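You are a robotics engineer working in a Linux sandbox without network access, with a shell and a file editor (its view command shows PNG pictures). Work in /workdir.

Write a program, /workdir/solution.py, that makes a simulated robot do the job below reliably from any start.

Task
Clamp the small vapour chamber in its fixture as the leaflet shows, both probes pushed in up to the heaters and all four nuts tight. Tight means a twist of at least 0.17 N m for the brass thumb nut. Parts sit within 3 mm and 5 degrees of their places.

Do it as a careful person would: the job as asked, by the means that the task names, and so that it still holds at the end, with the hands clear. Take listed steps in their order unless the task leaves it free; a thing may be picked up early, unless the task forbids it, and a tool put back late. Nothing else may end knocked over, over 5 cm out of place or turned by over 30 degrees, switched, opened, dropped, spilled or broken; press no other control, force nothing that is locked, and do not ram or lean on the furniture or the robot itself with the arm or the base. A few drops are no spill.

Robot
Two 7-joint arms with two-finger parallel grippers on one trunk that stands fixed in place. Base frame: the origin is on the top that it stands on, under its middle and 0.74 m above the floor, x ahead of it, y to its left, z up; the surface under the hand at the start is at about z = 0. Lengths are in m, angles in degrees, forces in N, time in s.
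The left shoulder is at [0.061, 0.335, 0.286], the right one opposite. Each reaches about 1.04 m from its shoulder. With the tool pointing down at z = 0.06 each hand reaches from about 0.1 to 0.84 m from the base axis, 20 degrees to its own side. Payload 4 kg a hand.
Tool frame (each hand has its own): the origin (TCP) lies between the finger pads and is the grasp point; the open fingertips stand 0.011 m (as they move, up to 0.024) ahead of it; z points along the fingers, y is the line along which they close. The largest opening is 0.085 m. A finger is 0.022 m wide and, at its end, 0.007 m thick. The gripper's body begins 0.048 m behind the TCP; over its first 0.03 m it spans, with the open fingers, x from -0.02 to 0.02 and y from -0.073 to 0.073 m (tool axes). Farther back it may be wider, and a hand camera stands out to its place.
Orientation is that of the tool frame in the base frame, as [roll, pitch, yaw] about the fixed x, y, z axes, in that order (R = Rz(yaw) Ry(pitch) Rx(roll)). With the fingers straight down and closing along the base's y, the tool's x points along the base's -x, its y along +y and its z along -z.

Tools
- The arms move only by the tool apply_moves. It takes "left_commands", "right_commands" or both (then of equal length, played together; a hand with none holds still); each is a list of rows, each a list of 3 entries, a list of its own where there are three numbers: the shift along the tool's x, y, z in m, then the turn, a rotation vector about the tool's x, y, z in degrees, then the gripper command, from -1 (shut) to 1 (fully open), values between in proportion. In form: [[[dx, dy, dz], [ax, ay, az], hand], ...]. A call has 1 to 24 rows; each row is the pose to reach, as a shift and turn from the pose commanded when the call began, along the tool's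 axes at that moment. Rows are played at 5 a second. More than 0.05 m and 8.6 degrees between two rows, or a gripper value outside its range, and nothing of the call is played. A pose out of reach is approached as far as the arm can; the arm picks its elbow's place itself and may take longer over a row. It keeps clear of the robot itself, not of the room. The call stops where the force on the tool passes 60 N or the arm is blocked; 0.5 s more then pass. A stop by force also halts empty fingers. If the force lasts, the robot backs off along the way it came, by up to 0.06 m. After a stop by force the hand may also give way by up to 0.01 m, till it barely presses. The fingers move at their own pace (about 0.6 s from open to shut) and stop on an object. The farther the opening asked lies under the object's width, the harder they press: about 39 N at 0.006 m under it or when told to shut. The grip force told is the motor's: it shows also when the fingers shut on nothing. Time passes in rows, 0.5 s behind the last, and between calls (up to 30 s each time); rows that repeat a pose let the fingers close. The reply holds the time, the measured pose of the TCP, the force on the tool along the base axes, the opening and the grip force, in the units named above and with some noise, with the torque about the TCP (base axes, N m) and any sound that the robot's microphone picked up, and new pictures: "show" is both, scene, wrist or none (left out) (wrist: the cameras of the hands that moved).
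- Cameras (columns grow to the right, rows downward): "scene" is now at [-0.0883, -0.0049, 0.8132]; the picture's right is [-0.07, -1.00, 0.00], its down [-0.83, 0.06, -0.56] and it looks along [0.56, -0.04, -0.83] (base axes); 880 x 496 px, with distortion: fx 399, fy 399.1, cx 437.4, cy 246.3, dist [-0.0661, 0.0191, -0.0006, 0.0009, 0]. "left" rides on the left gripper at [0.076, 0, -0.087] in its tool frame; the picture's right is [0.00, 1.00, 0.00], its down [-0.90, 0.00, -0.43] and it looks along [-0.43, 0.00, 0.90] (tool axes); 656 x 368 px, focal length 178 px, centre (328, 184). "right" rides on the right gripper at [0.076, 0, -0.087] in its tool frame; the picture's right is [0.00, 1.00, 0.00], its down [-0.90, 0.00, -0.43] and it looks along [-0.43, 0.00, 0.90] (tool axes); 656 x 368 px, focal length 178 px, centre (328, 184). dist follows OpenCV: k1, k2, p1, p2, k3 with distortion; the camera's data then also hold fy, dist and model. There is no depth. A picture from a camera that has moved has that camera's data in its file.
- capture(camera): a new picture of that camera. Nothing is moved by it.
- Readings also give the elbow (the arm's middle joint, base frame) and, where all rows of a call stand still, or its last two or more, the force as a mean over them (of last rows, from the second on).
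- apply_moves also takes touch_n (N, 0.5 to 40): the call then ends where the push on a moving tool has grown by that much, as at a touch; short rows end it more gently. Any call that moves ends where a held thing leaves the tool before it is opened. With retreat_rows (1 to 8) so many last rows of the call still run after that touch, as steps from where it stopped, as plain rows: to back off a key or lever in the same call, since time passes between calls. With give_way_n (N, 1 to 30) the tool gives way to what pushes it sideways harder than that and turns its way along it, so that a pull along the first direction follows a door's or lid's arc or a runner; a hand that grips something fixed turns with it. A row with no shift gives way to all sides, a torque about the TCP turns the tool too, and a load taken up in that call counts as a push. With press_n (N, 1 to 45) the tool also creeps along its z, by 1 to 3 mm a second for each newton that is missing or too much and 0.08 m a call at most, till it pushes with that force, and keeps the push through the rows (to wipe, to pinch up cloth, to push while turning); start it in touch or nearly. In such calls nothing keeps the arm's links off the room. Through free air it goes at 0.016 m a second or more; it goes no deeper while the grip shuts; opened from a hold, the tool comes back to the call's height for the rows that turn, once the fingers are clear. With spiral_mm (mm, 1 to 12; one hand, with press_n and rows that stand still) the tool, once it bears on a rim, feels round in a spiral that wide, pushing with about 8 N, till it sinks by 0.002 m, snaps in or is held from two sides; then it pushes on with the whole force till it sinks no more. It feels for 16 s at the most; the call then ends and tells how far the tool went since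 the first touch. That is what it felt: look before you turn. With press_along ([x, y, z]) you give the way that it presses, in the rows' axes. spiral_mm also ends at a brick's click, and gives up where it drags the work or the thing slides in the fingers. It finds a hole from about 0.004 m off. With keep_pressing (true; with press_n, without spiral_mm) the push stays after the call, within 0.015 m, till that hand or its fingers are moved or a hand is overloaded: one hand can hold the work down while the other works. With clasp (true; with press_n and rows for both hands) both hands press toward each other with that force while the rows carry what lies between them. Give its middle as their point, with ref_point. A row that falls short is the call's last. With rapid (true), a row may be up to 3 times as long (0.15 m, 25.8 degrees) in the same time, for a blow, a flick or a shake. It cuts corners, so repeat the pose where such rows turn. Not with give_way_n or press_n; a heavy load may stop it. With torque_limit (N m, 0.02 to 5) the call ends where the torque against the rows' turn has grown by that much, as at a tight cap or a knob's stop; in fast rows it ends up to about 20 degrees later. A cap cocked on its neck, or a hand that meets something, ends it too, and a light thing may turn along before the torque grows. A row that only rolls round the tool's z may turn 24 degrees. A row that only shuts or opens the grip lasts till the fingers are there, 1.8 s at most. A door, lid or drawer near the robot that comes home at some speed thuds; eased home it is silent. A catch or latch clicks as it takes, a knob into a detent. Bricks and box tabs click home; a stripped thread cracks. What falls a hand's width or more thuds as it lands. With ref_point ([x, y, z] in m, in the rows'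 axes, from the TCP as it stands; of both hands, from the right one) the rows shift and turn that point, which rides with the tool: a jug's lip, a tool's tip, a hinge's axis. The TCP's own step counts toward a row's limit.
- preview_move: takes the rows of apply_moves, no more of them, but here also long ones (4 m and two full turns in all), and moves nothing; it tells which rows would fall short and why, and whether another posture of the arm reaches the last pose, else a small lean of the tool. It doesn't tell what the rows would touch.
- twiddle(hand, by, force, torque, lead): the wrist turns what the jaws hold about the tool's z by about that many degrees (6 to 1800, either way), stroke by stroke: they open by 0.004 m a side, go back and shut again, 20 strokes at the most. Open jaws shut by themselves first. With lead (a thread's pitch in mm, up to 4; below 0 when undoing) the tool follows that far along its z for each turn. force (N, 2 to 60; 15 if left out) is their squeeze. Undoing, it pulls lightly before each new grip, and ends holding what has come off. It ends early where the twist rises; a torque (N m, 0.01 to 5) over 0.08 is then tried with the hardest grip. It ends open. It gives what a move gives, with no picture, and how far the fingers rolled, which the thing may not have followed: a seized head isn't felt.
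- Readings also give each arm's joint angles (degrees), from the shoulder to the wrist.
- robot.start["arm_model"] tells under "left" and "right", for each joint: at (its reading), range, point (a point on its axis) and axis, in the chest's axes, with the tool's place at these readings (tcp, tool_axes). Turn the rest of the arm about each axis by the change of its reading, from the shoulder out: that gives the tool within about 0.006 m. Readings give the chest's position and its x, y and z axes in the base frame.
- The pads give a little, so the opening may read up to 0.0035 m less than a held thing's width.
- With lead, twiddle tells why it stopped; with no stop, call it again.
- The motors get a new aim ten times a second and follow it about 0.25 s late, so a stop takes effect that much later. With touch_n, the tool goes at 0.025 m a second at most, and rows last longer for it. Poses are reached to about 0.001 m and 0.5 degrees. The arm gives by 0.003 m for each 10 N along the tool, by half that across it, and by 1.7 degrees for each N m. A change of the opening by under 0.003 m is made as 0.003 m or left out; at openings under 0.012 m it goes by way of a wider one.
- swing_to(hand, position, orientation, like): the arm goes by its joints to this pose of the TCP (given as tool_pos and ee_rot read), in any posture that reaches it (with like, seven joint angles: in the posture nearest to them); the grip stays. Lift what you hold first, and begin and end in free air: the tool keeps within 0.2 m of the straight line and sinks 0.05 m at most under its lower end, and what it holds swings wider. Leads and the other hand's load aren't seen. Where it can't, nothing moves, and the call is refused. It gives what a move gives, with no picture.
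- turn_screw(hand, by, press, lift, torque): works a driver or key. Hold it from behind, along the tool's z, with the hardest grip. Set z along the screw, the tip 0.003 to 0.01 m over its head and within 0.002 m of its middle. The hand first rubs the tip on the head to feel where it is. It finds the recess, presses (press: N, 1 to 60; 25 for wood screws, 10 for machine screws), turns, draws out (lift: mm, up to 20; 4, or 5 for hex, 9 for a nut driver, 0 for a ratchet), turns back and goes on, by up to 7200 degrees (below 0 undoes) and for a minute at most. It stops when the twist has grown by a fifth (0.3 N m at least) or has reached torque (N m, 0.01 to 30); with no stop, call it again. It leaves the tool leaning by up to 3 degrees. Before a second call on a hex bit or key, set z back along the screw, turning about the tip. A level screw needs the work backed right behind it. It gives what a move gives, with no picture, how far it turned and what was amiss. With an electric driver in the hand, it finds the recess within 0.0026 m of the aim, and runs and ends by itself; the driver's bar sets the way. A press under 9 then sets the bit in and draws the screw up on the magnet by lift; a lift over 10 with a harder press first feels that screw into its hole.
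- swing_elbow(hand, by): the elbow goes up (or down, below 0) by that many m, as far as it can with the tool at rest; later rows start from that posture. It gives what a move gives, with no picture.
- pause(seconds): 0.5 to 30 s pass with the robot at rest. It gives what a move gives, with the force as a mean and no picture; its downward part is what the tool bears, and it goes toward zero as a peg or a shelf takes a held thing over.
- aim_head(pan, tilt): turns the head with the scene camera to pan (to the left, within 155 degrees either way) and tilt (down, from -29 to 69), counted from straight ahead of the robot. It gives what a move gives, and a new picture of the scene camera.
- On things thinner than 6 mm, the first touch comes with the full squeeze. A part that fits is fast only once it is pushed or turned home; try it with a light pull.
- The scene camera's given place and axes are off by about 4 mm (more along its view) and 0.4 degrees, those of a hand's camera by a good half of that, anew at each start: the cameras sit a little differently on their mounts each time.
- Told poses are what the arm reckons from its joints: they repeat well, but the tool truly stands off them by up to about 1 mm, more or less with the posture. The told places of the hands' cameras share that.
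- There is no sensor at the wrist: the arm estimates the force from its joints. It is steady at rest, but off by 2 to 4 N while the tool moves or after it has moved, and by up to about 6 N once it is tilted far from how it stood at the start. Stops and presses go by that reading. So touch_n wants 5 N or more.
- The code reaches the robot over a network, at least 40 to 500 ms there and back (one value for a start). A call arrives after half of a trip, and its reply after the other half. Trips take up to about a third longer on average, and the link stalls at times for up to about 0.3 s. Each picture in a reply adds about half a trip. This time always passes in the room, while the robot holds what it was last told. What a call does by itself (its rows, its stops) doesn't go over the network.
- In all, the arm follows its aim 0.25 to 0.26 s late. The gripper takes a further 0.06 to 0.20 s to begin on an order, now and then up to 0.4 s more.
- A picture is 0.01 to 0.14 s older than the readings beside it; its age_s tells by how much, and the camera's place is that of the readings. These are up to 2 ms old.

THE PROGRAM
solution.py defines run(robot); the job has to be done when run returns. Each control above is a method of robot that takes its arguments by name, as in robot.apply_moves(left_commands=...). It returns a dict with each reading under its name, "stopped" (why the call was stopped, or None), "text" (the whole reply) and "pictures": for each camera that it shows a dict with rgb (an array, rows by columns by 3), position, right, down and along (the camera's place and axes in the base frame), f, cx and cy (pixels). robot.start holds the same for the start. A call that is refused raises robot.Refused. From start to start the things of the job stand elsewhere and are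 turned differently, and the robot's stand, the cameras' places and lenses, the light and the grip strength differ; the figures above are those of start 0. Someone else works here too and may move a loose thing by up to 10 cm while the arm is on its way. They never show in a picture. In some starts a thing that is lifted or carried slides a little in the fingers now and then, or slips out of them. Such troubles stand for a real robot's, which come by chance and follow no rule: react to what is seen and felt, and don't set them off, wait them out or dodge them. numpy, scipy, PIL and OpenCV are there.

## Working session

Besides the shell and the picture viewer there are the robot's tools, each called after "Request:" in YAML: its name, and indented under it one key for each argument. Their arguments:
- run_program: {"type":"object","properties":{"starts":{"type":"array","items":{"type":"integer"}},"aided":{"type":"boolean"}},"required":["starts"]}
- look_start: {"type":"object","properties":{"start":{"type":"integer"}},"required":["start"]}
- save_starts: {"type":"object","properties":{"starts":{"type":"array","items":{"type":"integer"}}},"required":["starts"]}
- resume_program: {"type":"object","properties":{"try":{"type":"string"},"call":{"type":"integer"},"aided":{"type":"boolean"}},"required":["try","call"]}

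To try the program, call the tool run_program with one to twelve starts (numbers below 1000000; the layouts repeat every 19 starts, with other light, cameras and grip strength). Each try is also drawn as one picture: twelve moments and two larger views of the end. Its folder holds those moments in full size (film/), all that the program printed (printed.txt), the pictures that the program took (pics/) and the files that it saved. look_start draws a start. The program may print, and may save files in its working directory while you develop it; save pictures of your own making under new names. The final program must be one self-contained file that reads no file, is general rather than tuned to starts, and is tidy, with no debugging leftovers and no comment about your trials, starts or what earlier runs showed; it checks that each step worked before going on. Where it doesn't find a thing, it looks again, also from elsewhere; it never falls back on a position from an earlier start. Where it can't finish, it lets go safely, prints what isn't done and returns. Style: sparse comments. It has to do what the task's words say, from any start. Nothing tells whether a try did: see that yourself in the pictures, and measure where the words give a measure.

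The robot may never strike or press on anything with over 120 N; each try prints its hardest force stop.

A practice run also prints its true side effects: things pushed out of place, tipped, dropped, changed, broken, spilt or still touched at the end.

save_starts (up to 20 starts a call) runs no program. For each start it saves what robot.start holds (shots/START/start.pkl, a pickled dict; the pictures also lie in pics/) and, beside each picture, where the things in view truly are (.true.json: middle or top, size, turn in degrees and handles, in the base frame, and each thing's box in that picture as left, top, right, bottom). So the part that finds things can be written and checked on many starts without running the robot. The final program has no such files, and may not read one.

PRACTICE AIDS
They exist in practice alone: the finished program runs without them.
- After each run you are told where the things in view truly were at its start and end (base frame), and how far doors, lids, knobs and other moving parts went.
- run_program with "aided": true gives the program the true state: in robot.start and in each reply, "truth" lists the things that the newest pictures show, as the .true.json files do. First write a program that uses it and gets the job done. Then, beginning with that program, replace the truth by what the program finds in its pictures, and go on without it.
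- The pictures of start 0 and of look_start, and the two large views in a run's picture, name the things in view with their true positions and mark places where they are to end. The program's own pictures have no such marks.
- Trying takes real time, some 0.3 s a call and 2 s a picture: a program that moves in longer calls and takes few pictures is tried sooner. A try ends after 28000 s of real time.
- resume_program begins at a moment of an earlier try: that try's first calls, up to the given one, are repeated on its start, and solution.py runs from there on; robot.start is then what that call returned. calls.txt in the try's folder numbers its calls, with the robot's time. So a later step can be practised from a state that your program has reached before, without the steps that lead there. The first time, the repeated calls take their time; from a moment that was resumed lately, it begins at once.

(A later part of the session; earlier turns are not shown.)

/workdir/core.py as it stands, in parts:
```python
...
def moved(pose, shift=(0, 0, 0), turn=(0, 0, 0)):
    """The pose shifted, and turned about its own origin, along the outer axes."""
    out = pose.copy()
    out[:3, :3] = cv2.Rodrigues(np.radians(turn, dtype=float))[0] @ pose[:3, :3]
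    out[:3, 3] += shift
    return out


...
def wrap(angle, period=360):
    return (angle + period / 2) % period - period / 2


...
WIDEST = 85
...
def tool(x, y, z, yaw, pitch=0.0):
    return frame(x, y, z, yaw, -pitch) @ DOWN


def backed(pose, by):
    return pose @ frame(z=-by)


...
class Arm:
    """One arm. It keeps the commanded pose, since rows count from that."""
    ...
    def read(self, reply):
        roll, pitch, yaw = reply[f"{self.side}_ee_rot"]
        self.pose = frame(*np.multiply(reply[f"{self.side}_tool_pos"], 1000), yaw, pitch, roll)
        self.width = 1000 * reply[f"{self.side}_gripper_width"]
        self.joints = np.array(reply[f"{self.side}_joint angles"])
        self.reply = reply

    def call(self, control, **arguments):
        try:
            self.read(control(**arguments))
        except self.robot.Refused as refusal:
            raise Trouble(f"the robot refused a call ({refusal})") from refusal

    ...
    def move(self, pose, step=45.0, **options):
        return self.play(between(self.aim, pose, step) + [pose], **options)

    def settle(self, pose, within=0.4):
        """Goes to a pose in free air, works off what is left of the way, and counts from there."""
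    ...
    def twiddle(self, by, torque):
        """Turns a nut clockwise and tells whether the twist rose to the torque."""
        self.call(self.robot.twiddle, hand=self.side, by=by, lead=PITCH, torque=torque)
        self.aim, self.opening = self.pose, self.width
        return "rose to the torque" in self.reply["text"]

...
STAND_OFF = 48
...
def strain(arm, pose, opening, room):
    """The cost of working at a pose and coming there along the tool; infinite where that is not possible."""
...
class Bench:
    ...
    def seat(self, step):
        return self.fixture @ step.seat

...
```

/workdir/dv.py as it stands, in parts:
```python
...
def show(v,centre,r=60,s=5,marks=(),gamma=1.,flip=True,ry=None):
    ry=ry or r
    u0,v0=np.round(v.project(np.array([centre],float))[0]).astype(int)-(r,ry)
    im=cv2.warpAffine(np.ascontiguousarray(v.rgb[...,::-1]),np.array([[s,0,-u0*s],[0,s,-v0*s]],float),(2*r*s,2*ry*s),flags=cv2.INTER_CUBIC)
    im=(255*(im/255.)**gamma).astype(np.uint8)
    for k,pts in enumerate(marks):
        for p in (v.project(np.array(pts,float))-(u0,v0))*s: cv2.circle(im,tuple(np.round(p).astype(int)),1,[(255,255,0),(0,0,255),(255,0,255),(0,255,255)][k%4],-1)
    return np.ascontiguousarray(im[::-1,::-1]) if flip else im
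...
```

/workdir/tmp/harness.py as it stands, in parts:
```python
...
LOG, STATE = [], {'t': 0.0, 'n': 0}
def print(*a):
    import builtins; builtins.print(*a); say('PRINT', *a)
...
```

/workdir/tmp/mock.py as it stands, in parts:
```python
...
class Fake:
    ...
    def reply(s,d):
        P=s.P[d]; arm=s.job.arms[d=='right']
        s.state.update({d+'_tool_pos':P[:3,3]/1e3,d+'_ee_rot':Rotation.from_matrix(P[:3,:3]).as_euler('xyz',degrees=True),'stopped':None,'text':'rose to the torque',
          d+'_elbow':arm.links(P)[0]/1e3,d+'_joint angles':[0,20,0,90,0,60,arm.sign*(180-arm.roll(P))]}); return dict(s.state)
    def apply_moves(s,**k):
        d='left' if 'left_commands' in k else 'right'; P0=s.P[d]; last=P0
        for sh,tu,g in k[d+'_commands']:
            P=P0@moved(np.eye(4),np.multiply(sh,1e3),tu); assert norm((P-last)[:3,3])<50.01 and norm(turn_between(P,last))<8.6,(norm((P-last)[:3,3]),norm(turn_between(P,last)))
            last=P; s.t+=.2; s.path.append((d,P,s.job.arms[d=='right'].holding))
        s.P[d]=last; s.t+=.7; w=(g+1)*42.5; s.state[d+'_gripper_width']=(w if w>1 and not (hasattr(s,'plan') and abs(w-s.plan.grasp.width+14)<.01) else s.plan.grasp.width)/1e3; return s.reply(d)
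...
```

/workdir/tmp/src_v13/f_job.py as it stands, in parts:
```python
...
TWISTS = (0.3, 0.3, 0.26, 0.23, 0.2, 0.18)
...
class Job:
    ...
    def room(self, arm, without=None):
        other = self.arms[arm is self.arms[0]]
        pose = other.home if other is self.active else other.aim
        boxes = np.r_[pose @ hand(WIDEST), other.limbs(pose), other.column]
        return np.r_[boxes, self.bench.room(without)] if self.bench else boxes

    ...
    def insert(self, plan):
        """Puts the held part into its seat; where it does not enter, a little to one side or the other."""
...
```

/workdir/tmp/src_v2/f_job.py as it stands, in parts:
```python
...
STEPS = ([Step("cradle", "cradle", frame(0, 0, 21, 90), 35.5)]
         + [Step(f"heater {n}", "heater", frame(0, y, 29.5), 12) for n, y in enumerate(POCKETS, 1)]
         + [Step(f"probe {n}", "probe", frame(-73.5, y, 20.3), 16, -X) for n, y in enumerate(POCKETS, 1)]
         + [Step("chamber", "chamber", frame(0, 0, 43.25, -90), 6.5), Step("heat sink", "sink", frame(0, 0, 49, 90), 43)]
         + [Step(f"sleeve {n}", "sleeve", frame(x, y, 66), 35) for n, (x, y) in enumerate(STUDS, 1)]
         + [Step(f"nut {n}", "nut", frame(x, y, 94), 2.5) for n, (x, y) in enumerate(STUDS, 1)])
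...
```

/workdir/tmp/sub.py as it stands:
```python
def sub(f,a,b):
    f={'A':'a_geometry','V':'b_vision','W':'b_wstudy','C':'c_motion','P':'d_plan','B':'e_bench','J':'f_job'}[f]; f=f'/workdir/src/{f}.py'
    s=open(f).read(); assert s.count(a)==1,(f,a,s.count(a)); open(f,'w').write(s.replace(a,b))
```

Request:
resume_program:
  try: "050_start725"
  call: 600
  aided: true

```text
start 725: the program ran to its end; ended at 3184 s after 81 calls; force stops 0; side effects: none; picture: runs/053_start725/film.png
truly, at the start (base frame, m): heater cradle middle [0.186, 0.18, 0.009], turned -50.0 degrees; copper heater middle [0.122, -0.022, 0.012], turned 2.0 degrees; thermocouple probe middle [0.453, -0.544, 0.008], turned 60.0 degrees; copper heater middle [0.379, -0.027, 0.012], turned -151.0 degrees; thermocouple probe middle [0.152, -0.185, 0.008], turned 145.0 degrees; small vapour chamber middle [0.245, 0.062, 0.002], turned -106.0 degrees; flanged heat sink middle [0.489, 0.205, 0.016], turned -109.0 degrees; spacer sleeve middle [0.413, 0.025, 0.013], turned -52.0 degrees; spacer sleeve middle [0.419, -0.092, 0.013], turned -89.0 degrees; spacer sleeve middle [0.411, -0.344, 0.013], turned 152.0 degrees; spacer sleeve middle [0.305, -0.382, 0.013], turned 22.0 degrees; brass thumb nut middle [0.186, -0.266, 0.009], turned 117.0 degrees; brass thumb nut middle [0.276, -0.291, 0.009], turned 169.0 degrees; brass thumb nut middle [0.227, -0.426, 0.009], turned -40.0 degrees; brass thumb nut middle [0.262, -0.352, 0.009], turned -74.0 degrees; test stack leaflet middle [0.564, -0.131, 0.133], turned -89.0 degrees
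truly, at the end (base frame, m): heater cradle middle [0.321, -0.14, 0.021], turned -90.0 degrees; thermocouple probe middle [0.271, -0.121, 0.02], turned -89.0 degrees; thermocouple probe middle [0.271, -0.16, 0.02], turned -91.0 degrees; flanged heat sink middle [0.32, -0.141, 0.061], turned -90.0 degrees; spacer sleeve middle [0.348, -0.078, 0.066], turned -53.0 degrees; spacer sleeve middle [0.292, -0.078, 0.066], turned -116.0 degrees; spacer sleeve middle [0.349, -0.202, 0.066], turned -178.0 degrees; spacer sleeve middle [0.292, -0.202, 0.066], turned 111.0 degrees; brass thumb nut middle [0.348, -0.078, 0.088], turned 112.0 degrees; brass thumb nut middle [0.292, -0.078, 0.088], turned 173.0 degrees; brass thumb nut middle [0.292, -0.202, 0.088], turned -7.0 degrees; brass thumb nut middle [0.348, -0.202, 0.088], turned -70.0 degrees; test stack leaflet middle [0.564, -0.131, 0.133], turned -89.0 degrees
114.0 [43.6, 26.0, 3.3, 115.2, -2.0, 38.7, -1.0]
dz 0 step 2 20 {} F 23.2 off [ 0.   0.2 -0.1] None yaw 114.0
dz 0 step 8 8 {} F 22.7 off [0.6 0.4 0.1] None yaw 114.0
dz 0 step 8 8 {} F 22.4 off [0.4 0.5 0.1] None yaw 114.0
dz 4 step 2 20 {} F 23.0 off [-0.3  0.5 -4.6] None yaw 113.0
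dz 4 step 8 8 {} F 22.9 off [-0.5  0.7 -4.6] None yaw 113.0
dz 4 step 8 8 {} F 22.8 off [ 0.6  0.3 -4.6] None yaw 113.0
dz 0 step 23 3 {} F 22.6 off [-0.5  1.1 -1.4] None yaw 113.0
dz 0 step 23 3 {} F 23.2 off [ 0.   0.7 -0.7] None yaw 113.0
dz 4 step 23 3 {} F 22.9 off [-0.5  0.8 -4.9] None yaw 113.0
dz 4 step 23 3 {} F 22.9 off [-1.3  1.4 -4.9] None yaw 113.0
twiddle60 None 90.0 2 112.0
twiddle60 None 90.0 2 112.0
```

```bash
cd /workdir && cat > tmp/curve3.py <<'EOF'
import numpy as np
from scipy.spatial.transform import Rotation
def run(robot):
    s=robot.start
    hand=min(('left','right'),key=lambda h:s[h+'_tool_pos'][2])
    home=np.array(s[hand+'_tool_pos']); last=[s]; yaw0=s[hand+'_ee_rot'][2]
    def go(rows,g,shift=(0,0,0),**k):
        last[0]=robot.apply_moves(**{hand+'_commands':[[list(map(float,shift)),[0,0,float(a)],g] for a in rows]},**k); return last[0]
    OPEN=2*34/85-1
    def to(yaw):
        R=Rotation.from_euler('xyz',last[0][hand+'_ee_rot'],degrees=True).as_matrix()
        d=(last[0][hand+'_ee_rot'][2]-yaw+180)%360-180
        m=int(np.ceil(abs(d)/8))+1
        go([d*(i+1)/m for i in range(m)]+[d],OPEN,R.T@(home-last[0][hand+'_tool_pos']))
    def trips(yaw,g,t):
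        go([0,0],OPEN); to(yaw+4); to(yaw)
        f=go([0,0],g)[hand+'_finger_force']
        return bool(go([2,4,6,8,10,12],g,torque_limit=t)['stopped']),f
    res=[]
    for yaw in yaw0+np.arange(-30,40,12):
        out=[]
        for g in (OPEN,-1):
            lo,hi=0.02,0.5
            for _ in range(5):
                t=(lo+hi)/2
                tr,f=trips(yaw,g,float(t))
                lo,hi=(t,hi) if tr else (lo,t)
            out.append((lo+hi)/2)
        res.append(out); print(round(yaw),np.round(out,3),f)
    go([0,0],OPEN)
    res=np.array(res); print('mean',res.mean(0),'diff',np.diff(res).mean(),'+-',np.diff(res).std()/len(res)**.5)
EOF
cp tmp/curve3.py solution.py
```

```text
(no output)
```

Request:
resume_program:
  try: "050_start725"
  call: 600
  aided: true

```text
start 725: the program ran to its end; ended at 3524 s after 301 calls; force stops 0; side effects: none; picture: runs/054_start725/film.png
truly, at the start (base frame, m): heater cradle middle [0.186, 0.18, 0.009], turned -50.0 degrees; copper heater middle [0.122, -0.022, 0.012], turned 2.0 degrees; thermocouple probe middle [0.453, -0.544, 0.008], turned 60.0 degrees; copper heater middle [0.379, -0.027, 0.012], turned -151.0 degrees; thermocouple probe middle [0.152, -0.185, 0.008], turned 145.0 degrees; small vapour chamber middle [0.245, 0.062, 0.002], turned -106.0 degrees; flanged heat sink middle [0.489, 0.205, 0.016], turned -109.0 degrees; spacer sleeve middle [0.413, 0.025, 0.013], turned -52.0 degrees; spacer sleeve middle [0.419, -0.092, 0.013], turned -89.0 degrees; spacer sleeve middle [0.411, -0.344, 0.013], turned 152.0 degrees; spacer sleeve middle [0.305, -0.382, 0.013], turned 22.0 degrees; brass thumb nut middle [0.186, -0.266, 0.009], turned 117.0 degrees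; brass thumb nut middle [0.276, -0.291, 0.009], turned 169.0 degrees; brass thumb nut middle [0.227, -0.426, 0.009], turned -40.0 degrees; brass thumb nut middle [0.262, -0.352, 0.009], turned -74.0 degrees; test stack leaflet middle [0.564, -0.131, 0.133], turned -89.0 degrees
truly, at the end (base frame, m): heater cradle middle [0.321, -0.14, 0.021], turned -90.0 degrees; thermocouple probe middle [0.271, -0.121, 0.02], turned -89.0 degrees; thermocouple probe middle [0.271, -0.16, 0.02], turned -91.0 degrees; flanged heat sink middle [0.32, -0.141, 0.061], turned -90.0 degrees; spacer sleeve middle [0.348, -0.078, 0.066], turned -53.0 degrees; spacer sleeve middle [0.292, -0.078, 0.066], turned -116.0 degrees; spacer sleeve middle [0.349, -0.202, 0.066], turned -178.0 degrees; spacer sleeve middle [0.292, -0.202, 0.066], turned 111.0 degrees; brass thumb nut middle [0.348, -0.078, 0.088], turned 112.0 degrees; brass thumb nut middle [0.292, -0.078, 0.088], turned 173.0 degrees; brass thumb nut middle [0.292, -0.202, 0.088], turned -7.0 degrees; brass thumb nut middle [0.348, -0.202, 0.088], turned -70.0 degrees; test stack leaflet middle [0.564, -0.131, 0.133], turned -89.0 degrees
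8 [0.028 0.388] 22.8
20 [0.088 0.163] 23.0
32 [0.148 0.192] 23.0
44 [0.268 0.268] 22.9
56 [0.088 0.208] 22.9
68 [0.028 0.388] 22.7
mean [0.1075 0.2675] diff 0.16 +- 0.05954690028316616
```

```bash
cd /workdir && cat > tmp/curve4.py <<'EOF'
import numpy as np
from scipy.spatial.transform import Rotation
def run(robot):
    s=robot.start
    hand=min(('left','right'),key=lambda h:s[h+'_tool_pos'][2])
    home=np.array(s[hand+'_tool_pos']); last=[s]
    def go(n,g,shift=(0,0,0),**k):
        last[0]=robot.apply_moves(**{hand+'_commands':[[list(map(float,shift)),[0,0,0],g] for a in range(n)]},**k); return last[0]
    OPEN=2*34/85-1
    def to(dz):
        for _ in range(2):
            R=Rotation.from_euler('xyz',last[0][hand+'_ee_rot'],degrees=True).as_matrix()
            go(2,OPEN,R.T@(home+(0,0,dz/1000)-last[0][hand+'_tool_pos']))
    for rep in range(3):
        for g in (OPEN,-1):
            go(2,OPEN); to(-6); to(-5)
            f=go(2,g)[hand+'_finger_force']
            out=[]
            for k in range(12 if g<0 else 8):
                r=go(1,g,(0,0,-0.001))
                out.append(f"{1000*(r[hand+'_tool_pos'][2]-home[2]):.1f}/{r[hand+'_force'][2]:.1f}")
            print('open' if g>-1 else 'grip',f,' '.join(out))
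    go(2,OPEN)
EOF
cp tmp/curve4.py solution.py
```

```text
(no output)
```

Request:
resume_program:
  try: "050_start725"
  call: 600
  aided: true

```text
start 725: the program ran to its end; ended at 3180 s after 109 calls; force stops 0; side effects: none; picture: runs/055_start725/film.png
truly, at the start (base frame, m): heater cradle middle [0.186, 0.18, 0.009], turned -50.0 degrees; copper heater middle [0.122, -0.022, 0.012], turned 2.0 degrees; thermocouple probe middle [0.453, -0.544, 0.008], turned 60.0 degrees; copper heater middle [0.379, -0.027, 0.012], turned -151.0 degrees; thermocouple probe middle [0.152, -0.185, 0.008], turned 145.0 degrees; small vapour chamber middle [0.245, 0.062, 0.002], turned -106.0 degrees; flanged heat sink middle [0.489, 0.205, 0.016], turned -109.0 degrees; spacer sleeve middle [0.413, 0.025, 0.013], turned -52.0 degrees; spacer sleeve middle [0.419, -0.092, 0.013], turned -89.0 degrees; spacer sleeve middle [0.411, -0.344, 0.013], turned 152.0 degrees; spacer sleeve middle [0.305, -0.382, 0.013], turned 22.0 degrees; brass thumb nut middle [0.186, -0.266, 0.009], turned 117.0 degrees; brass thumb nut middle [0.276, -0.291, 0.009], turned 169.0 degrees; brass thumb nut middle [0.227, -0.426, 0.009], turned -40.0 degrees; brass thumb nut middle [0.262, -0.352, 0.009], turned -74.0 degrees; test stack leaflet middle [0.564, -0.131, 0.133], turned -89.0 degrees
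truly, at the end (base frame, m): heater cradle middle [0.321, -0.14, 0.021], turned -90.0 degrees; thermocouple probe middle [0.271, -0.121, 0.02], turned -89.0 degrees; thermocouple probe middle [0.271, -0.16, 0.02], turned -91.0 degrees; flanged heat sink middle [0.32, -0.141, 0.061], turned -90.0 degrees; spacer sleeve middle [0.348, -0.078, 0.066], turned -53.0 degrees; spacer sleeve middle [0.292, -0.078, 0.066], turned -116.0 degrees; spacer sleeve middle [0.349, -0.202, 0.066], turned -178.0 degrees; spacer sleeve middle [0.292, -0.202, 0.066], turned 111.0 degrees; brass thumb nut middle [0.348, -0.078, 0.088], turned 114.0 degrees; brass thumb nut middle [0.292, -0.078, 0.088], turned 173.0 degrees; brass thumb nut middle [0.292, -0.202, 0.088], turned -7.0 degrees; brass thumb nut middle [0.348, -0.202, 0.088], turned -70.0 degrees; test stack leaflet middle [0.564, -0.131, 0.133], turned -89.0 degrees
open 0.0 -4.0/-0.4 -3.1/0.3 -2.3/0.0 -1.3/-0.4 -0.2/-0.5 0.8/-0.3 1.9/-0.7 2.7/0.1 3.7/-0.2 5.0/1.0 6.0/0.7 7.2/0.5
grip 22.6 -5.2/-0.4 -5.2/-4.9 -5.2/-8.2 -5.2/-10.8 -4.4/-12.2 -4.3/-15.4 -4.2/-18.8 -4.1/-18.1 -4.1/-20.2 -4.1/-22.3 -3.7/-23.7 8.3/-10.2
open 0.1 -3.7/0.9 -2.6/0.5 -1.6/0.8 -0.7/0.7 0.4/0.8 1.4/0.4 2.4/-0.3 3.3/-0.9 4.4/-1.0 5.4/-0.8 6.4/0.1 7.2/-0.7
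grip 23.1 -4.9/-3.3 -4.9/-6.1 -4.9/-9.8 -4.8/-13.0 -4.5/-15.6 -4.4/-18.6 -4.3/-20.8 -4.5/-20.6 -4.5/-23.5 -4.3/-25.2 -3.6/-26.9 4.8/-11.2
open 0.0 -3.7/0.5 -2.9/0.4 -1.5/-0.3 -0.8/-0.4 0.3/-0.6 1.4/-1.1 2.2/-1.7 3.3/-1.3 4.2/0.6 5.5/1.3 6.2/0.0 7.2/0.2
grip 22.8 -5.5/-1.1 -5.5/-4.7 -5.5/-8.6 -5.5/-12.0 -5.5/-14.4 -4.9/-15.8 -4.6/-17.2 -4.5/-19.3 -4.4/-21.8 -4.0/-24.1 -3.8/-25.9 -3.5/-26.2
```

```bash
cd /workdir && cat > tmp/curve5.py <<'EOF'
import numpy as np
from scipy.spatial.transform import Rotation
def run(robot):
    s=robot.start
    hand=min(('left','right'),key=lambda h:s[h+'_tool_pos'][2])
    home=np.array(s[hand+'_tool_pos']); last=[s]
    def nut():
        r=robot.capture(camera=hand)
        ns=[t for t in r['truth'] if t['name'].endswith('nut')]
        t=min(ns,key=lambda t:np.hypot(*np.subtract(t['centre'][:2],home[:2])))
        return t['yaw']
    def R(): return Rotation.from_euler('xyz',last[0][hand+'_ee_rot'],degrees=True).as_matrix()
    def go(g,shift=(0,0,0),turn=0,n=1,hold=1):
        sh=R().T@np.array(shift)/1000
        rows=[[(sh*k/n).tolist(),[0,0,float(turn*k/n)],g] for k in list(range(1,n+1))+[n]*hold]
        last[0]=robot.apply_moves(**{hand+'_commands':rows}); return last[0]
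    pos=lambda:1000*(np.array(last[0][hand+'_tool_pos'])-home)
    force=lambda:np.array(last[0][hand+'_force'])
    go(-0.2,turn=s[hand+'_ee_rot'][2],n=12); go(1,hold=3)
    for _ in range(2): go(1,np.array((6,26,-15))-pos(),n=6)
    print('free',pos().round(1),force(),last[0][hand+'_ee_rot'],nut())
    for k in range(30):
        go(1,(0,1,0))
        if force()[1]<-42: break
    print('pressed',pos().round(1),force(),last[0][hand+'_ee_rot'],nut())
    for k in range(18):
        go(1,(-0.7,0,0))
        print(pos().round(1),force(),nut(),last[0]['stopped'])
    go(1,(0,-12,0),n=4)
    print('free',pos().round(1),force(),nut())
EOF
cp tmp/curve5.py solution.py
```

```text
(no output)
```

Request:
resume_program:
  try: "050_start725"
  call: 600
  aided: true

```text
start 725: the program ran to its end; ended at 3133 s after 72 calls; force stops 0; side effects: stack nut0 is still touched; picture: runs/056_start725/film.png
truly, at the start (base frame, m): heater cradle middle [0.186, 0.18, 0.009], turned -50.0 degrees; copper heater middle [0.122, -0.022, 0.012], turned 2.0 degrees; thermocouple probe middle [0.453, -0.544, 0.008], turned 60.0 degrees; copper heater middle [0.379, -0.027, 0.012], turned -151.0 degrees; thermocouple probe middle [0.152, -0.185, 0.008], turned 145.0 degrees; small vapour chamber middle [0.245, 0.062, 0.002], turned -106.0 degrees; flanged heat sink middle [0.489, 0.205, 0.016], turned -109.0 degrees; spacer sleeve middle [0.413, 0.025, 0.013], turned -52.0 degrees; spacer sleeve middle [0.419, -0.092, 0.013], turned -89.0 degrees; spacer sleeve middle [0.411, -0.344, 0.013], turned 152.0 degrees; spacer sleeve middle [0.305, -0.382, 0.013], turned 22.0 degrees; brass thumb nut middle [0.186, -0.266, 0.009], turned 117.0 degrees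; brass thumb nut middle [0.276, -0.291, 0.009], turned 169.0 degrees; brass thumb nut middle [0.227, -0.426, 0.009], turned -40.0 degrees; brass thumb nut middle [0.262, -0.352, 0.009], turned -74.0 degrees; test stack leaflet middle [0.564, -0.131, 0.133], turned -89.0 degrees
truly, at the end (base frame, m): heater cradle middle [0.321, -0.14, 0.021], turned -90.0 degrees; thermocouple probe middle [0.271, -0.121, 0.02], turned -89.0 degrees; thermocouple probe middle [0.271, -0.16, 0.02], turned -91.0 degrees; flanged heat sink middle [0.32, -0.141, 0.061], turned -90.0 degrees; spacer sleeve middle [0.348, -0.078, 0.066], turned -53.0 degrees; spacer sleeve middle [0.292, -0.078, 0.066], turned -116.0 degrees; spacer sleeve middle [0.349, -0.202, 0.066], turned -178.0 degrees; spacer sleeve middle [0.292, -0.202, 0.066], turned 111.0 degrees; brass thumb nut middle [0.348, -0.078, 0.088], turned 112.0 degrees; brass thumb nut middle [0.292, -0.078, 0.088], turned 173.0 degrees; brass thumb nut middle [0.292, -0.202, 0.088], turned -7.0 degrees; brass thumb nut middle [0.348, -0.202, 0.088], turned -70.0 degrees; test stack leaflet middle [0.564, -0.131, 0.133], turned -89.0 degrees
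free [  6.3  25.6 -15.6] [ 2.6 -2.9  0.6] [-179.9, -0.1, 0.0] 114.0
pressed [  6.7  31.3 -17.6] [  1.4 -42.5   6.4] [178.1, 0.6, -0.4] 114.0
[  6.7  31.4 -17.6] [  3.  -42.7   6.4] 114.0 None
[  6.6  31.4 -17.6] [  4.8 -42.7   6. ] 114.0 None
[  6.6  31.4 -17.6] [  4.7 -42.8   5.9] 114.0 None
[  6.5  31.4 -17.6] [  6.4 -43.    5.5] 114.0 None
[  6.5  31.4 -17.5] [  6.4 -43.    5.4] 114.0 None
[  6.4  31.4 -17.5] [  8.1 -43.1   4.9] 114.0 None
[  6.3  31.4 -17.5] [  9.8 -43.2   4.5] 114.0 None
[  6.3  31.4 -17.5] [  9.7 -43.3   4.4] 114.0 None
[  6.2  31.4 -17.4] [ 11.4 -43.2   4.1] 114.0 None
[  6.1  31.4 -17.4] [ 13.4 -43.2   3.6] 114.0 None
[  6.1  31.4 -17.4] [ 13.3 -43.2   3.5] 114.0 None
[  6.   31.6 -17.1] [ 15.2 -43.3   3.1] 114.0 None
[  5.8  31.6 -17.1] [ 16.6 -42.7   2.5] 113.0 None
[  5.8  31.6 -17.1] [ 16.3 -42.6   2.7] 113.0 None
[  4.6  31.5 -17.1] [ 17.1 -42.3   2.3] 113.0 None
[  4.6  31.5 -17.1] [ 17.1 -42.4   2.2] 113.0 None
[  3.6  31.3 -17.3] [ 16.3 -42.4   2.2] 113.0 None
[  3.3  31.4 -17.3] [ 16.4 -42.8   2.2] 112.0 None
free [ -2.6  31.1 -17.1] [  9.1 -22.3   0.7] 112.0
```

```bash
cd /workdir; cat > tmp/curve6.py <<'EOF'
import numpy as np
from scipy.spatial.transform import Rotation
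def run(robot):
    s=robot.start
    hand=min(('left','right'),key=lambda h:s[h+'_tool_pos'][2])
    home=np.array(s[hand+'_tool_pos']); last=[s]
    def R(): return Rotation.from_euler('xyz',last[0][hand+'_ee_rot'],degrees=True).as_matrix()
    pos=lambda:1000*(np.array(last[0][hand+'_tool_pos'])-home)
    def go(g,shift,n=2):
        sh=R().T@np.array(shift)/1000
        e=last[0][hand+'_ee_rot']
        turn=Rotation.from_matrix(R().T@Rotation.from_euler('xyz',[180,0,e[2]],degrees=True).as_matrix()).as_rotvec(degrees=True)
        last[0]=robot.apply_moves(**{hand+'_commands':[[(sh*k/n).tolist(),(turn*k/n).tolist(),g] for k in list(range(1,n+1))+[n]]})
    def centre():
        if np.linalg.norm(pos())>5:
            go(-0.1,(0,0,0)); go(-0.1,(0,0,22-pos()[2]),4); go(-0.1,(0,0,22)-pos()); go(-0.1,-pos(),5)
        for _ in range(2): go(-0.1,-pos())
    for by,n,extra in ((360,8,dict(lead=1.0)),(120,16,dict(lead=1.0)),(360,8,{})):
        out=[]
        for k in range(n):
            centre(); t=last[0]['time']
            last[0]=r=robot.twiddle(hand=hand,by=by,torque=0.6,**extra)
            p=pos(); out.append(f"{np.hypot(*p[:2]):.1f},{p[2]:+.1f}/s{r['strokes']}"+('!'+str(r['stopped'])[:22] if r['stopped'] else ''))
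        print(by,extra,' '.join(out))
EOF
cp tmp/curve6.py solution.py
```

```text
(no output)
```

Request:
resume_program:
  try: "050_start725"
  call: 600

```text
start 725: the program ran to its end; ended at 3940 s after 96 calls; force stops 0; side effects: none; picture: runs/057_start725/film.png
truly, at the start (base frame, m): heater cradle middle [0.186, 0.18, 0.009], turned -50.0 degrees; copper heater middle [0.122, -0.022, 0.012], turned 2.0 degrees; thermocouple probe middle [0.453, -0.544, 0.008], turned 60.0 degrees; copper heater middle [0.379, -0.027, 0.012], turned -151.0 degrees; thermocouple probe middle [0.152, -0.185, 0.008], turned 145.0 degrees; small vapour chamber middle [0.245, 0.062, 0.002], turned -106.0 degrees; flanged heat sink middle [0.489, 0.205, 0.016], turned -109.0 degrees; spacer sleeve middle [0.413, 0.025, 0.013], turned -52.0 degrees; spacer sleeve middle [0.419, -0.092, 0.013], turned -89.0 degrees; spacer sleeve middle [0.411, -0.344, 0.013], turned 152.0 degrees; spacer sleeve middle [0.305, -0.382, 0.013], turned 22.0 degrees; brass thumb nut middle [0.186, -0.266, 0.009], turned 117.0 degrees; brass thumb nut middle [0.276, -0.291, 0.009], turned 169.0 degrees; brass thumb nut middle [0.227, -0.426, 0.009], turned -40.0 degrees; brass thumb nut middle [0.262, -0.352, 0.009], turned -74.0 degrees; test stack leaflet middle [0.564, -0.131, 0.133], turned -89.0 degrees
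truly, at the end (base frame, m): heater cradle middle [0.321, -0.14, 0.021], turned -90.0 degrees; thermocouple probe middle [0.271, -0.121, 0.02], turned -89.0 degrees; thermocouple probe middle [0.271, -0.16, 0.02], turned -91.0 degrees; flanged heat sink middle [0.32, -0.141, 0.061], turned -90.0 degrees; spacer sleeve middle [0.348, -0.078, 0.066], turned -53.0 degrees; spacer sleeve middle [0.292, -0.078, 0.066], turned -116.0 degrees; spacer sleeve middle [0.349, -0.202, 0.066], turned -178.0 degrees; spacer sleeve middle [0.292, -0.203, 0.066], turned 111.0 degrees; brass thumb nut middle [0.348, -0.078, 0.088], turned 107.0 degrees; brass thumb nut middle [0.292, -0.078, 0.088], turned 174.0 degrees; brass thumb nut middle [0.292, -0.202, 0.088], turned -6.0 degrees; brass thumb nut middle [0.348, -0.202, 0.088], turned -70.0 degrees; test stack leaflet middle [0.564, -0.131, 0.133], turned -89.0 degrees
360 {'lead': 1.0} 0.4,+0.5/s4!it turns too hard, or  0.9,+0.9/s3 0.5,+0.9/s3 0.8,+1.9/s3 0.6,+0.8/s3 0.5,+1.1/s3 2.0,+1.2/s3 0.4,+1.1/s3
120 {'lead': 1.0} 0.7,+0.8/s2 0.4,+0.6/s2 0.1,+0.8/s2 0.9,+0.3/s2 0.8,+0.4/s2 0.9,+0.2/s2 0.5,-0.4/s2 0.7,+0.2/s2 0.5,+0.4/s2 0.6,+0.0/s2 0.4,+0.6/s2 0.2,+0.2/s2 0.1,+0.4/s2 1.1,+0.2/s2 0.3,+0.0/s3!it turns too hard, or  0.7,+0.9/s2
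360 {} 0.6,+0.7/s3 0.3,+1.6/s3 0.7,+0.8/s3 0.4,+1.0/s3 0.4,+1.9/s3 1.1,+1.9/s3 0.5,+1.5/s4!it turns too hard, or  0.5,+0.1/s4!it turns too hard, or
```

```bash
cd /workdir && python - <<'EOF'
s=open('tmp/curve6.py').read()
s=s[:s.index("    for by,n,extra")]+'''    print(s[hand+'_tool_pos'],s[hand+'_ee_rot'],s[hand+'_joint angles'],s[hand+'_elbow'],s[hand+'_gripper_width'],s[hand+'_force'])
    for k,(by,tq) in enumerate([(360,0.3)]*3+[(360,0.6)]*5+[(120,0.6)]*8):
        if k: centre()
        t=last[0]['time']
        last[0]=r=robot.twiddle(hand=hand,by=by,torque=tq,lead=1.0)
        print(by,tq,pos().round(1),r['fingers rolled'],r['strokes'],round(r['time']-t),str(r['stopped'])[:30],r[hand+'_joint angles'],r[hand+'_elbow'])
'''
s=s.replace("    s=robot.start\n","    s=robot.pause(seconds=0.5) if 'left_tool_pos' not in robot.start else robot.start\n")
open('solution.py','w').write(s)
EOF
```

```text
(no output)
```

Request:
resume_program:
  try: "050_start724"
  call: 426

```text
start 724: the program ran to its end; ended at 1810 s after 46 calls; force stops 0; side effects: none; picture: runs/058_start724/film.png
truly, at the start (base frame, m): heater cradle middle [0.241, 0.247, 0.009], turned 53.0 degrees; copper heater middle [0.26, 0.403, 0.012], turned 146.0 degrees; thermocouple probe middle [0.33, -0.477, 0.008], turned -168.0 degrees; copper heater middle [0.391, 0.32, 0.012], turned 98.0 degrees; thermocouple probe middle [0.422, -0.263, 0.008], turned -156.0 degrees; small vapour chamber middle [0.431, 0.208, 0.002], turned -83.0 degrees; flanged heat sink middle [0.567, 0.413, 0.016], turned -71.0 degrees; spacer sleeve middle [0.258, -0.276, 0.013], turned 167.0 degrees; spacer sleeve middle [0.179, -0.325, 0.013], turned 114.0 degrees; spacer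 sleeve middle [0.226, -0.186, 0.013], turned -122.0 degrees; spacer sleeve middle [0.254, -0.328, 0.013], turned -73.0 degrees; brass thumb nut middle [0.45, -0.041, 0.009], turned -136.0 degrees; brass thumb nut middle [0.467, -0.172, 0.009], turned -126.0 degrees; brass thumb nut middle [0.229, -0.06, 0.009], turned -28.0 degrees; brass thumb nut middle [0.312, -0.26, 0.009], turned 155.0 degrees; test stack leaflet middle [0.601, 0.04, 0.133], turned -89.0 degrees
truly, at the end (base frame, m): heater cradle middle [0.37, 0.01, 0.021], turned 90.0 degrees; thermocouple probe middle [0.321, -0.01, 0.02], turned -90.0 degrees; copper heater middle [0.371, 0.031, 0.029], turned 90.0 degrees; thermocouple probe middle [0.321, 0.03, 0.02], turned -89.0 degrees; small vapour chamber middle [0.37, 0.004, 0.043], turned -90.0 degrees; flanged heat sink middle [0.37, 0.009, 0.061], turned -90.0 degrees; spacer sleeve middle [0.398, -0.052, 0.066], turned -178.0 degrees; spacer sleeve middle [0.343, -0.052, 0.066], turned 144.0 degrees; spacer sleeve middle [0.342, 0.073, 0.066], turned -92.0 degrees; spacer sleeve middle [0.398, 0.072, 0.066], turned 3.0 degrees; brass thumb nut middle [0.342, 0.072, 0.088], turned -178.0 degrees; brass thumb nut middle [0.398, -0.052, 0.088], turned -117.0 degrees; brass thumb nut middle [0.398, 0.072, 0.088], turned -41.0 degrees; brass thumb nut middle [0.342, -0.052, 0.088], turned -162.0 degrees; test stack leaflet middle [0.601, 0.04, 0.133], turned -89.0 degrees
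[0.3423, 0.073, 0.1093] [180.0, 0.1, 90.2] [46.9, 37.8, -12.6, 93.0, 10.1, 50.3, 26.7] [0.24, -0.1461, 0.6191] 0.0248 [0.2, 0.5, 1.5]
360 0.3 [ 0.  -0.1 -0.4] 15.0 2 12 the twist at the wrist rose to [50.7, 37.4, -7.0, 93.1, 6.0, 50.0, 8.8] [0.2259, -0.1359, 0.6211]
360 0.3 [ 0.4 -0.1  0.7] 1.0 2 12 the twist at the wrist rose to [50.8, 37.1, -6.2, 93.3, 4.8, 49.8, 5.0] [0.2239, -0.137, 0.6221]
360 0.3 [-0.2  0.2 -0.7] 266.0 6 38 the twist at the wrist rose to [64.5, 37.3, 15.1, 93.9, -11.9, 50.5, -71.5] [0.1749, -0.1008, 0.6198]
360 0.6 [-0.2 -0.3 -1. ] 360.0 6 46 None [62.0, 36.9, 11.7, 94.3, -9.8, 49.5, -72.8] [0.184, -0.1091, 0.6218]
360 0.6 [-0.1 -0.2  0. ] 132.0 7 54 the twist at the wrist rose to [59.1, 36.8, 6.7, 93.7, -5.2, 49.8, -61.9] [0.1941, -0.116, 0.6218]
360 0.6 [ 0.  -0.2 -0.3] 163.0 5 38 the twist at the wrist rose to [59.9, 36.7, 7.8, 94.0, -6.0, 49.5, -63.5] [0.191, -0.114, 0.6231]
360 0.6 [ 0.7 -0.4  0.3] 360.0 10 76 None [59.9, 36.9, 8.7, 93.5, -7.6, 50.2, -60.6] [0.1921, -0.1131, 0.6221]
360 0.6 [ 0.2 -0.2 -0.7] 327.0 7 51 the twist at the wrist rose to [55.6, 36.9, 1.3, 93.5, -1.1, 49.6, -34.3] [0.2069, -0.1239, 0.6219]
120 0.6 [ 0.6  0.4 -0.8] 120.0 2 9 None [73.7, 39.3, 30.1, 94.1, -23.4, 53.0, -135.2] [0.142, -0.074, 0.6089]
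120 0.6 [ 0.2 -0.3 -0.3] 120.0 2 19 None [73.5, 38.9, 29.7, 94.8, -23.3, 52.2, -134.6] [0.142, -0.0759, 0.612]
120 0.6 [0.2 0.6 0.6] 120.0 2 19 None [73.4, 39.0, 29.6, 94.3, -23.1, 52.7, -134.6] [0.1418, -0.0761, 0.6111]
120 0.6 [ 0.2  0.  -0.9] 120.0 2 18 None [73.1, 39.3, 29.2, 93.9, -22.6, 53.2, -134.5] [0.144, -0.075, 0.6101]
120 0.6 [0.3 0.1 0. ] 120.0 2 17 None [73.0, 39.1, 29.0, 93.9, -22.2, 53.1, -134.4] [0.1441, -0.0762, 0.6098]
120 0.6 [ 0.5  0.6 -0.5] 120.0 2 17 None [72.8, 39.0, 28.6, 94.1, -22.2, 52.6, -134.1] [0.1451, -0.0771, 0.6109]
120 0.6 [ 0.4 -0.4  0.4] 120.0 2 17 None [72.6, 39.0, 28.4, 93.9, -21.8, 53.1, -134.1] [0.1458, -0.0769, 0.6109]
120 0.6 [-0.1 -1.1  0.1] 120.0 3 25 None [72.3, 38.6, 27.8, 94.5, -21.6, 52.3, -132.9] [0.1461, -0.0803, 0.6131]
```

```bash
cd /workdir && python - <<'EOF'
import sys; sys.path.insert(0,'/workdir/tmp')
from sub import sub
sub('J','''        """Runs a nut down its stud till it is tight. Where the fingers slip before the full twist, a lesser one must show."""
''','''        """Runs a nut down its stud till it is tight. Where the fingers slip before the full twist, a lesser one must show.

        Near the seat the turns are short, so that slipping fingers do not wind the wrist round.
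        """
''')
sub('J','''        for by, twist in [(900, TWISTS[0])] * round(thread / 2) + [(360, twist) for twist in TWISTS]:
''','''        twists = TWISTS[:1] * round(thread / 3) + TWISTS
        for by, twist in [(900, TWISTS[0])] * int(thread / 3) + [(120, twist) for twist in twists for _ in range(3)]:
''')
EOF
cat > tmp/gauge.py <<'EOF'


def nut_gauge(job):
    bench = job.bench
    for step in [s for s in STEPS if s.thread]:
        out_f = Y * np.sign(step.seat[1, 3]); tan_f = np.cross(Z, out_f)
        ways = [(job.fixtures[arm] @ tool(*(step.seat[:3, 3] * (1, 1, 0) + 26 * out_f - 6 * tan_f + 94 * Z), yaw), arm) for arm in job.arms for yaw in (0, 180)]
        costs = [strain(arm, backed(pose, 25), WIDEST, job.room(arm)) + 3 * (arm is not job.active) for pose, arm in ways]
        if min(costs) == np.inf: print('gauge', step.name, 'no way'); continue
        pose, arm = ways[np.argmin(costs)]
        out, tan = bench.fixture[:3, :3] @ out_f, bench.fixture[:3, :3] @ tan_f
        def yaw():
            ns = [t for t in job.robot.capture(camera=arm.side)['truth'] if t['name'].endswith('nut')]
            ns = [t for t in ns if norm(np.multiply(t['centre'], 1000)[:2] - bench.seat(step)[:2, 3]) < 10]
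            return ns[0]['yaw'] if ns else np.nan
        force = lambda: np.array(arm.reply[arm.side + '_force'])
        def shift(v):
            goal = moved(arm.aim, v); arm.call(arm.robot.apply_moves, **arm.rows([goal, goal])); arm.aim = goal
        arm.opening = WIDEST
        job.go(arm, backed(pose, STAND_OFF)); arm.move(pose, 8); arm.settle(pose)
        f0, y0 = force(), yaw()
        for k in range(40):
            shift(out * (2 if (f0 - force()) @ out < 30 else 1))
            if (f0 - force()) @ out > 41: break
        f0n, rec = force(), []
        for k in range(8):
            shift(1.8 * tan); rec.append(f'{(f0 - force()) @ tan:.0f}/{wrap(y0 - yaw()):.0f}')
        print('gauge', step.name, f'N{(f0 - f0n) @ out:.0f} t0 {(f0 - f0n) @ tan:.0f}:', ' '.join(rec))
        arm.move(moved(arm.aim, -((arm.aim - pose)[:3, 3] @ out) * out), 5); arm.move(backed(pose, 5), 5); arm.move(backed(pose, STAND_OFF), 10)
plain_work = Job.work
def gauged_work(self):
    plain_work(self)
    try: nut_gauge(self)
    except Trouble as e: print('gauge trouble', e)
Job.work = gauged_work
plain_grip = Arm.grip
def told_grip(self, opening):
    plain_grip(self, opening)
    if opening == 0 and not STATE.get('told'):
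        STATE['told'] = 1; print('grip force', self.reply[self.side + '_finger_force'])
Arm.grip = told_grip
EOF
cat mk.sh; sh mk.sh tmp/gauge.py; python -c "import ast;ast.parse(open('solution.py').read())"; grep -n -A18 "def screw" src/f_job.py
```

```text
#!/bin/sh
# dev build: core + harness
cd /workdir; sh build.sh; cat core.py tmp/harness.py $1 > solution.py; python3 -c "import solution"
481:    def screw(self, plan):
482-        """Runs a nut down its stud till it is tight. Where the fingers slip before the full twist, a lesser one must show.
483-
484-        Near the seat the turns are short, so that slipping fingers do not wind the wrist round.
485-        """
486-        arm, seat = plan.arm, plan.place @ inv(plan.held)
487-        arm.drop_load()
488-        thread = (arm.pose - seat)[2, 3]
489-        twists = TWISTS[:1] * round(thread / 3) + TWISTS
490-        for by, twist in [(900, TWISTS[0])] * int(thread / 3) + [(120, twist) for twist in twists for _ in range(3)]:
491-            if arm.twiddle(by, twist):
492-                return
493-            if arm.width < plan.grasp.width:
494-                break
495-            thread = max(0, thread - arm.reply["fingers rolled"] * PITCH / 360)
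496-            arm.settle(moved(seat, thread * Z, wrap(yaw_of(arm.pose) - yaw_of(seat)) * Z), 0.7)
497-        raise Trouble(f"the {plan.step.name} does not get tight")
498-
499-    def set_down(self, plan):
```

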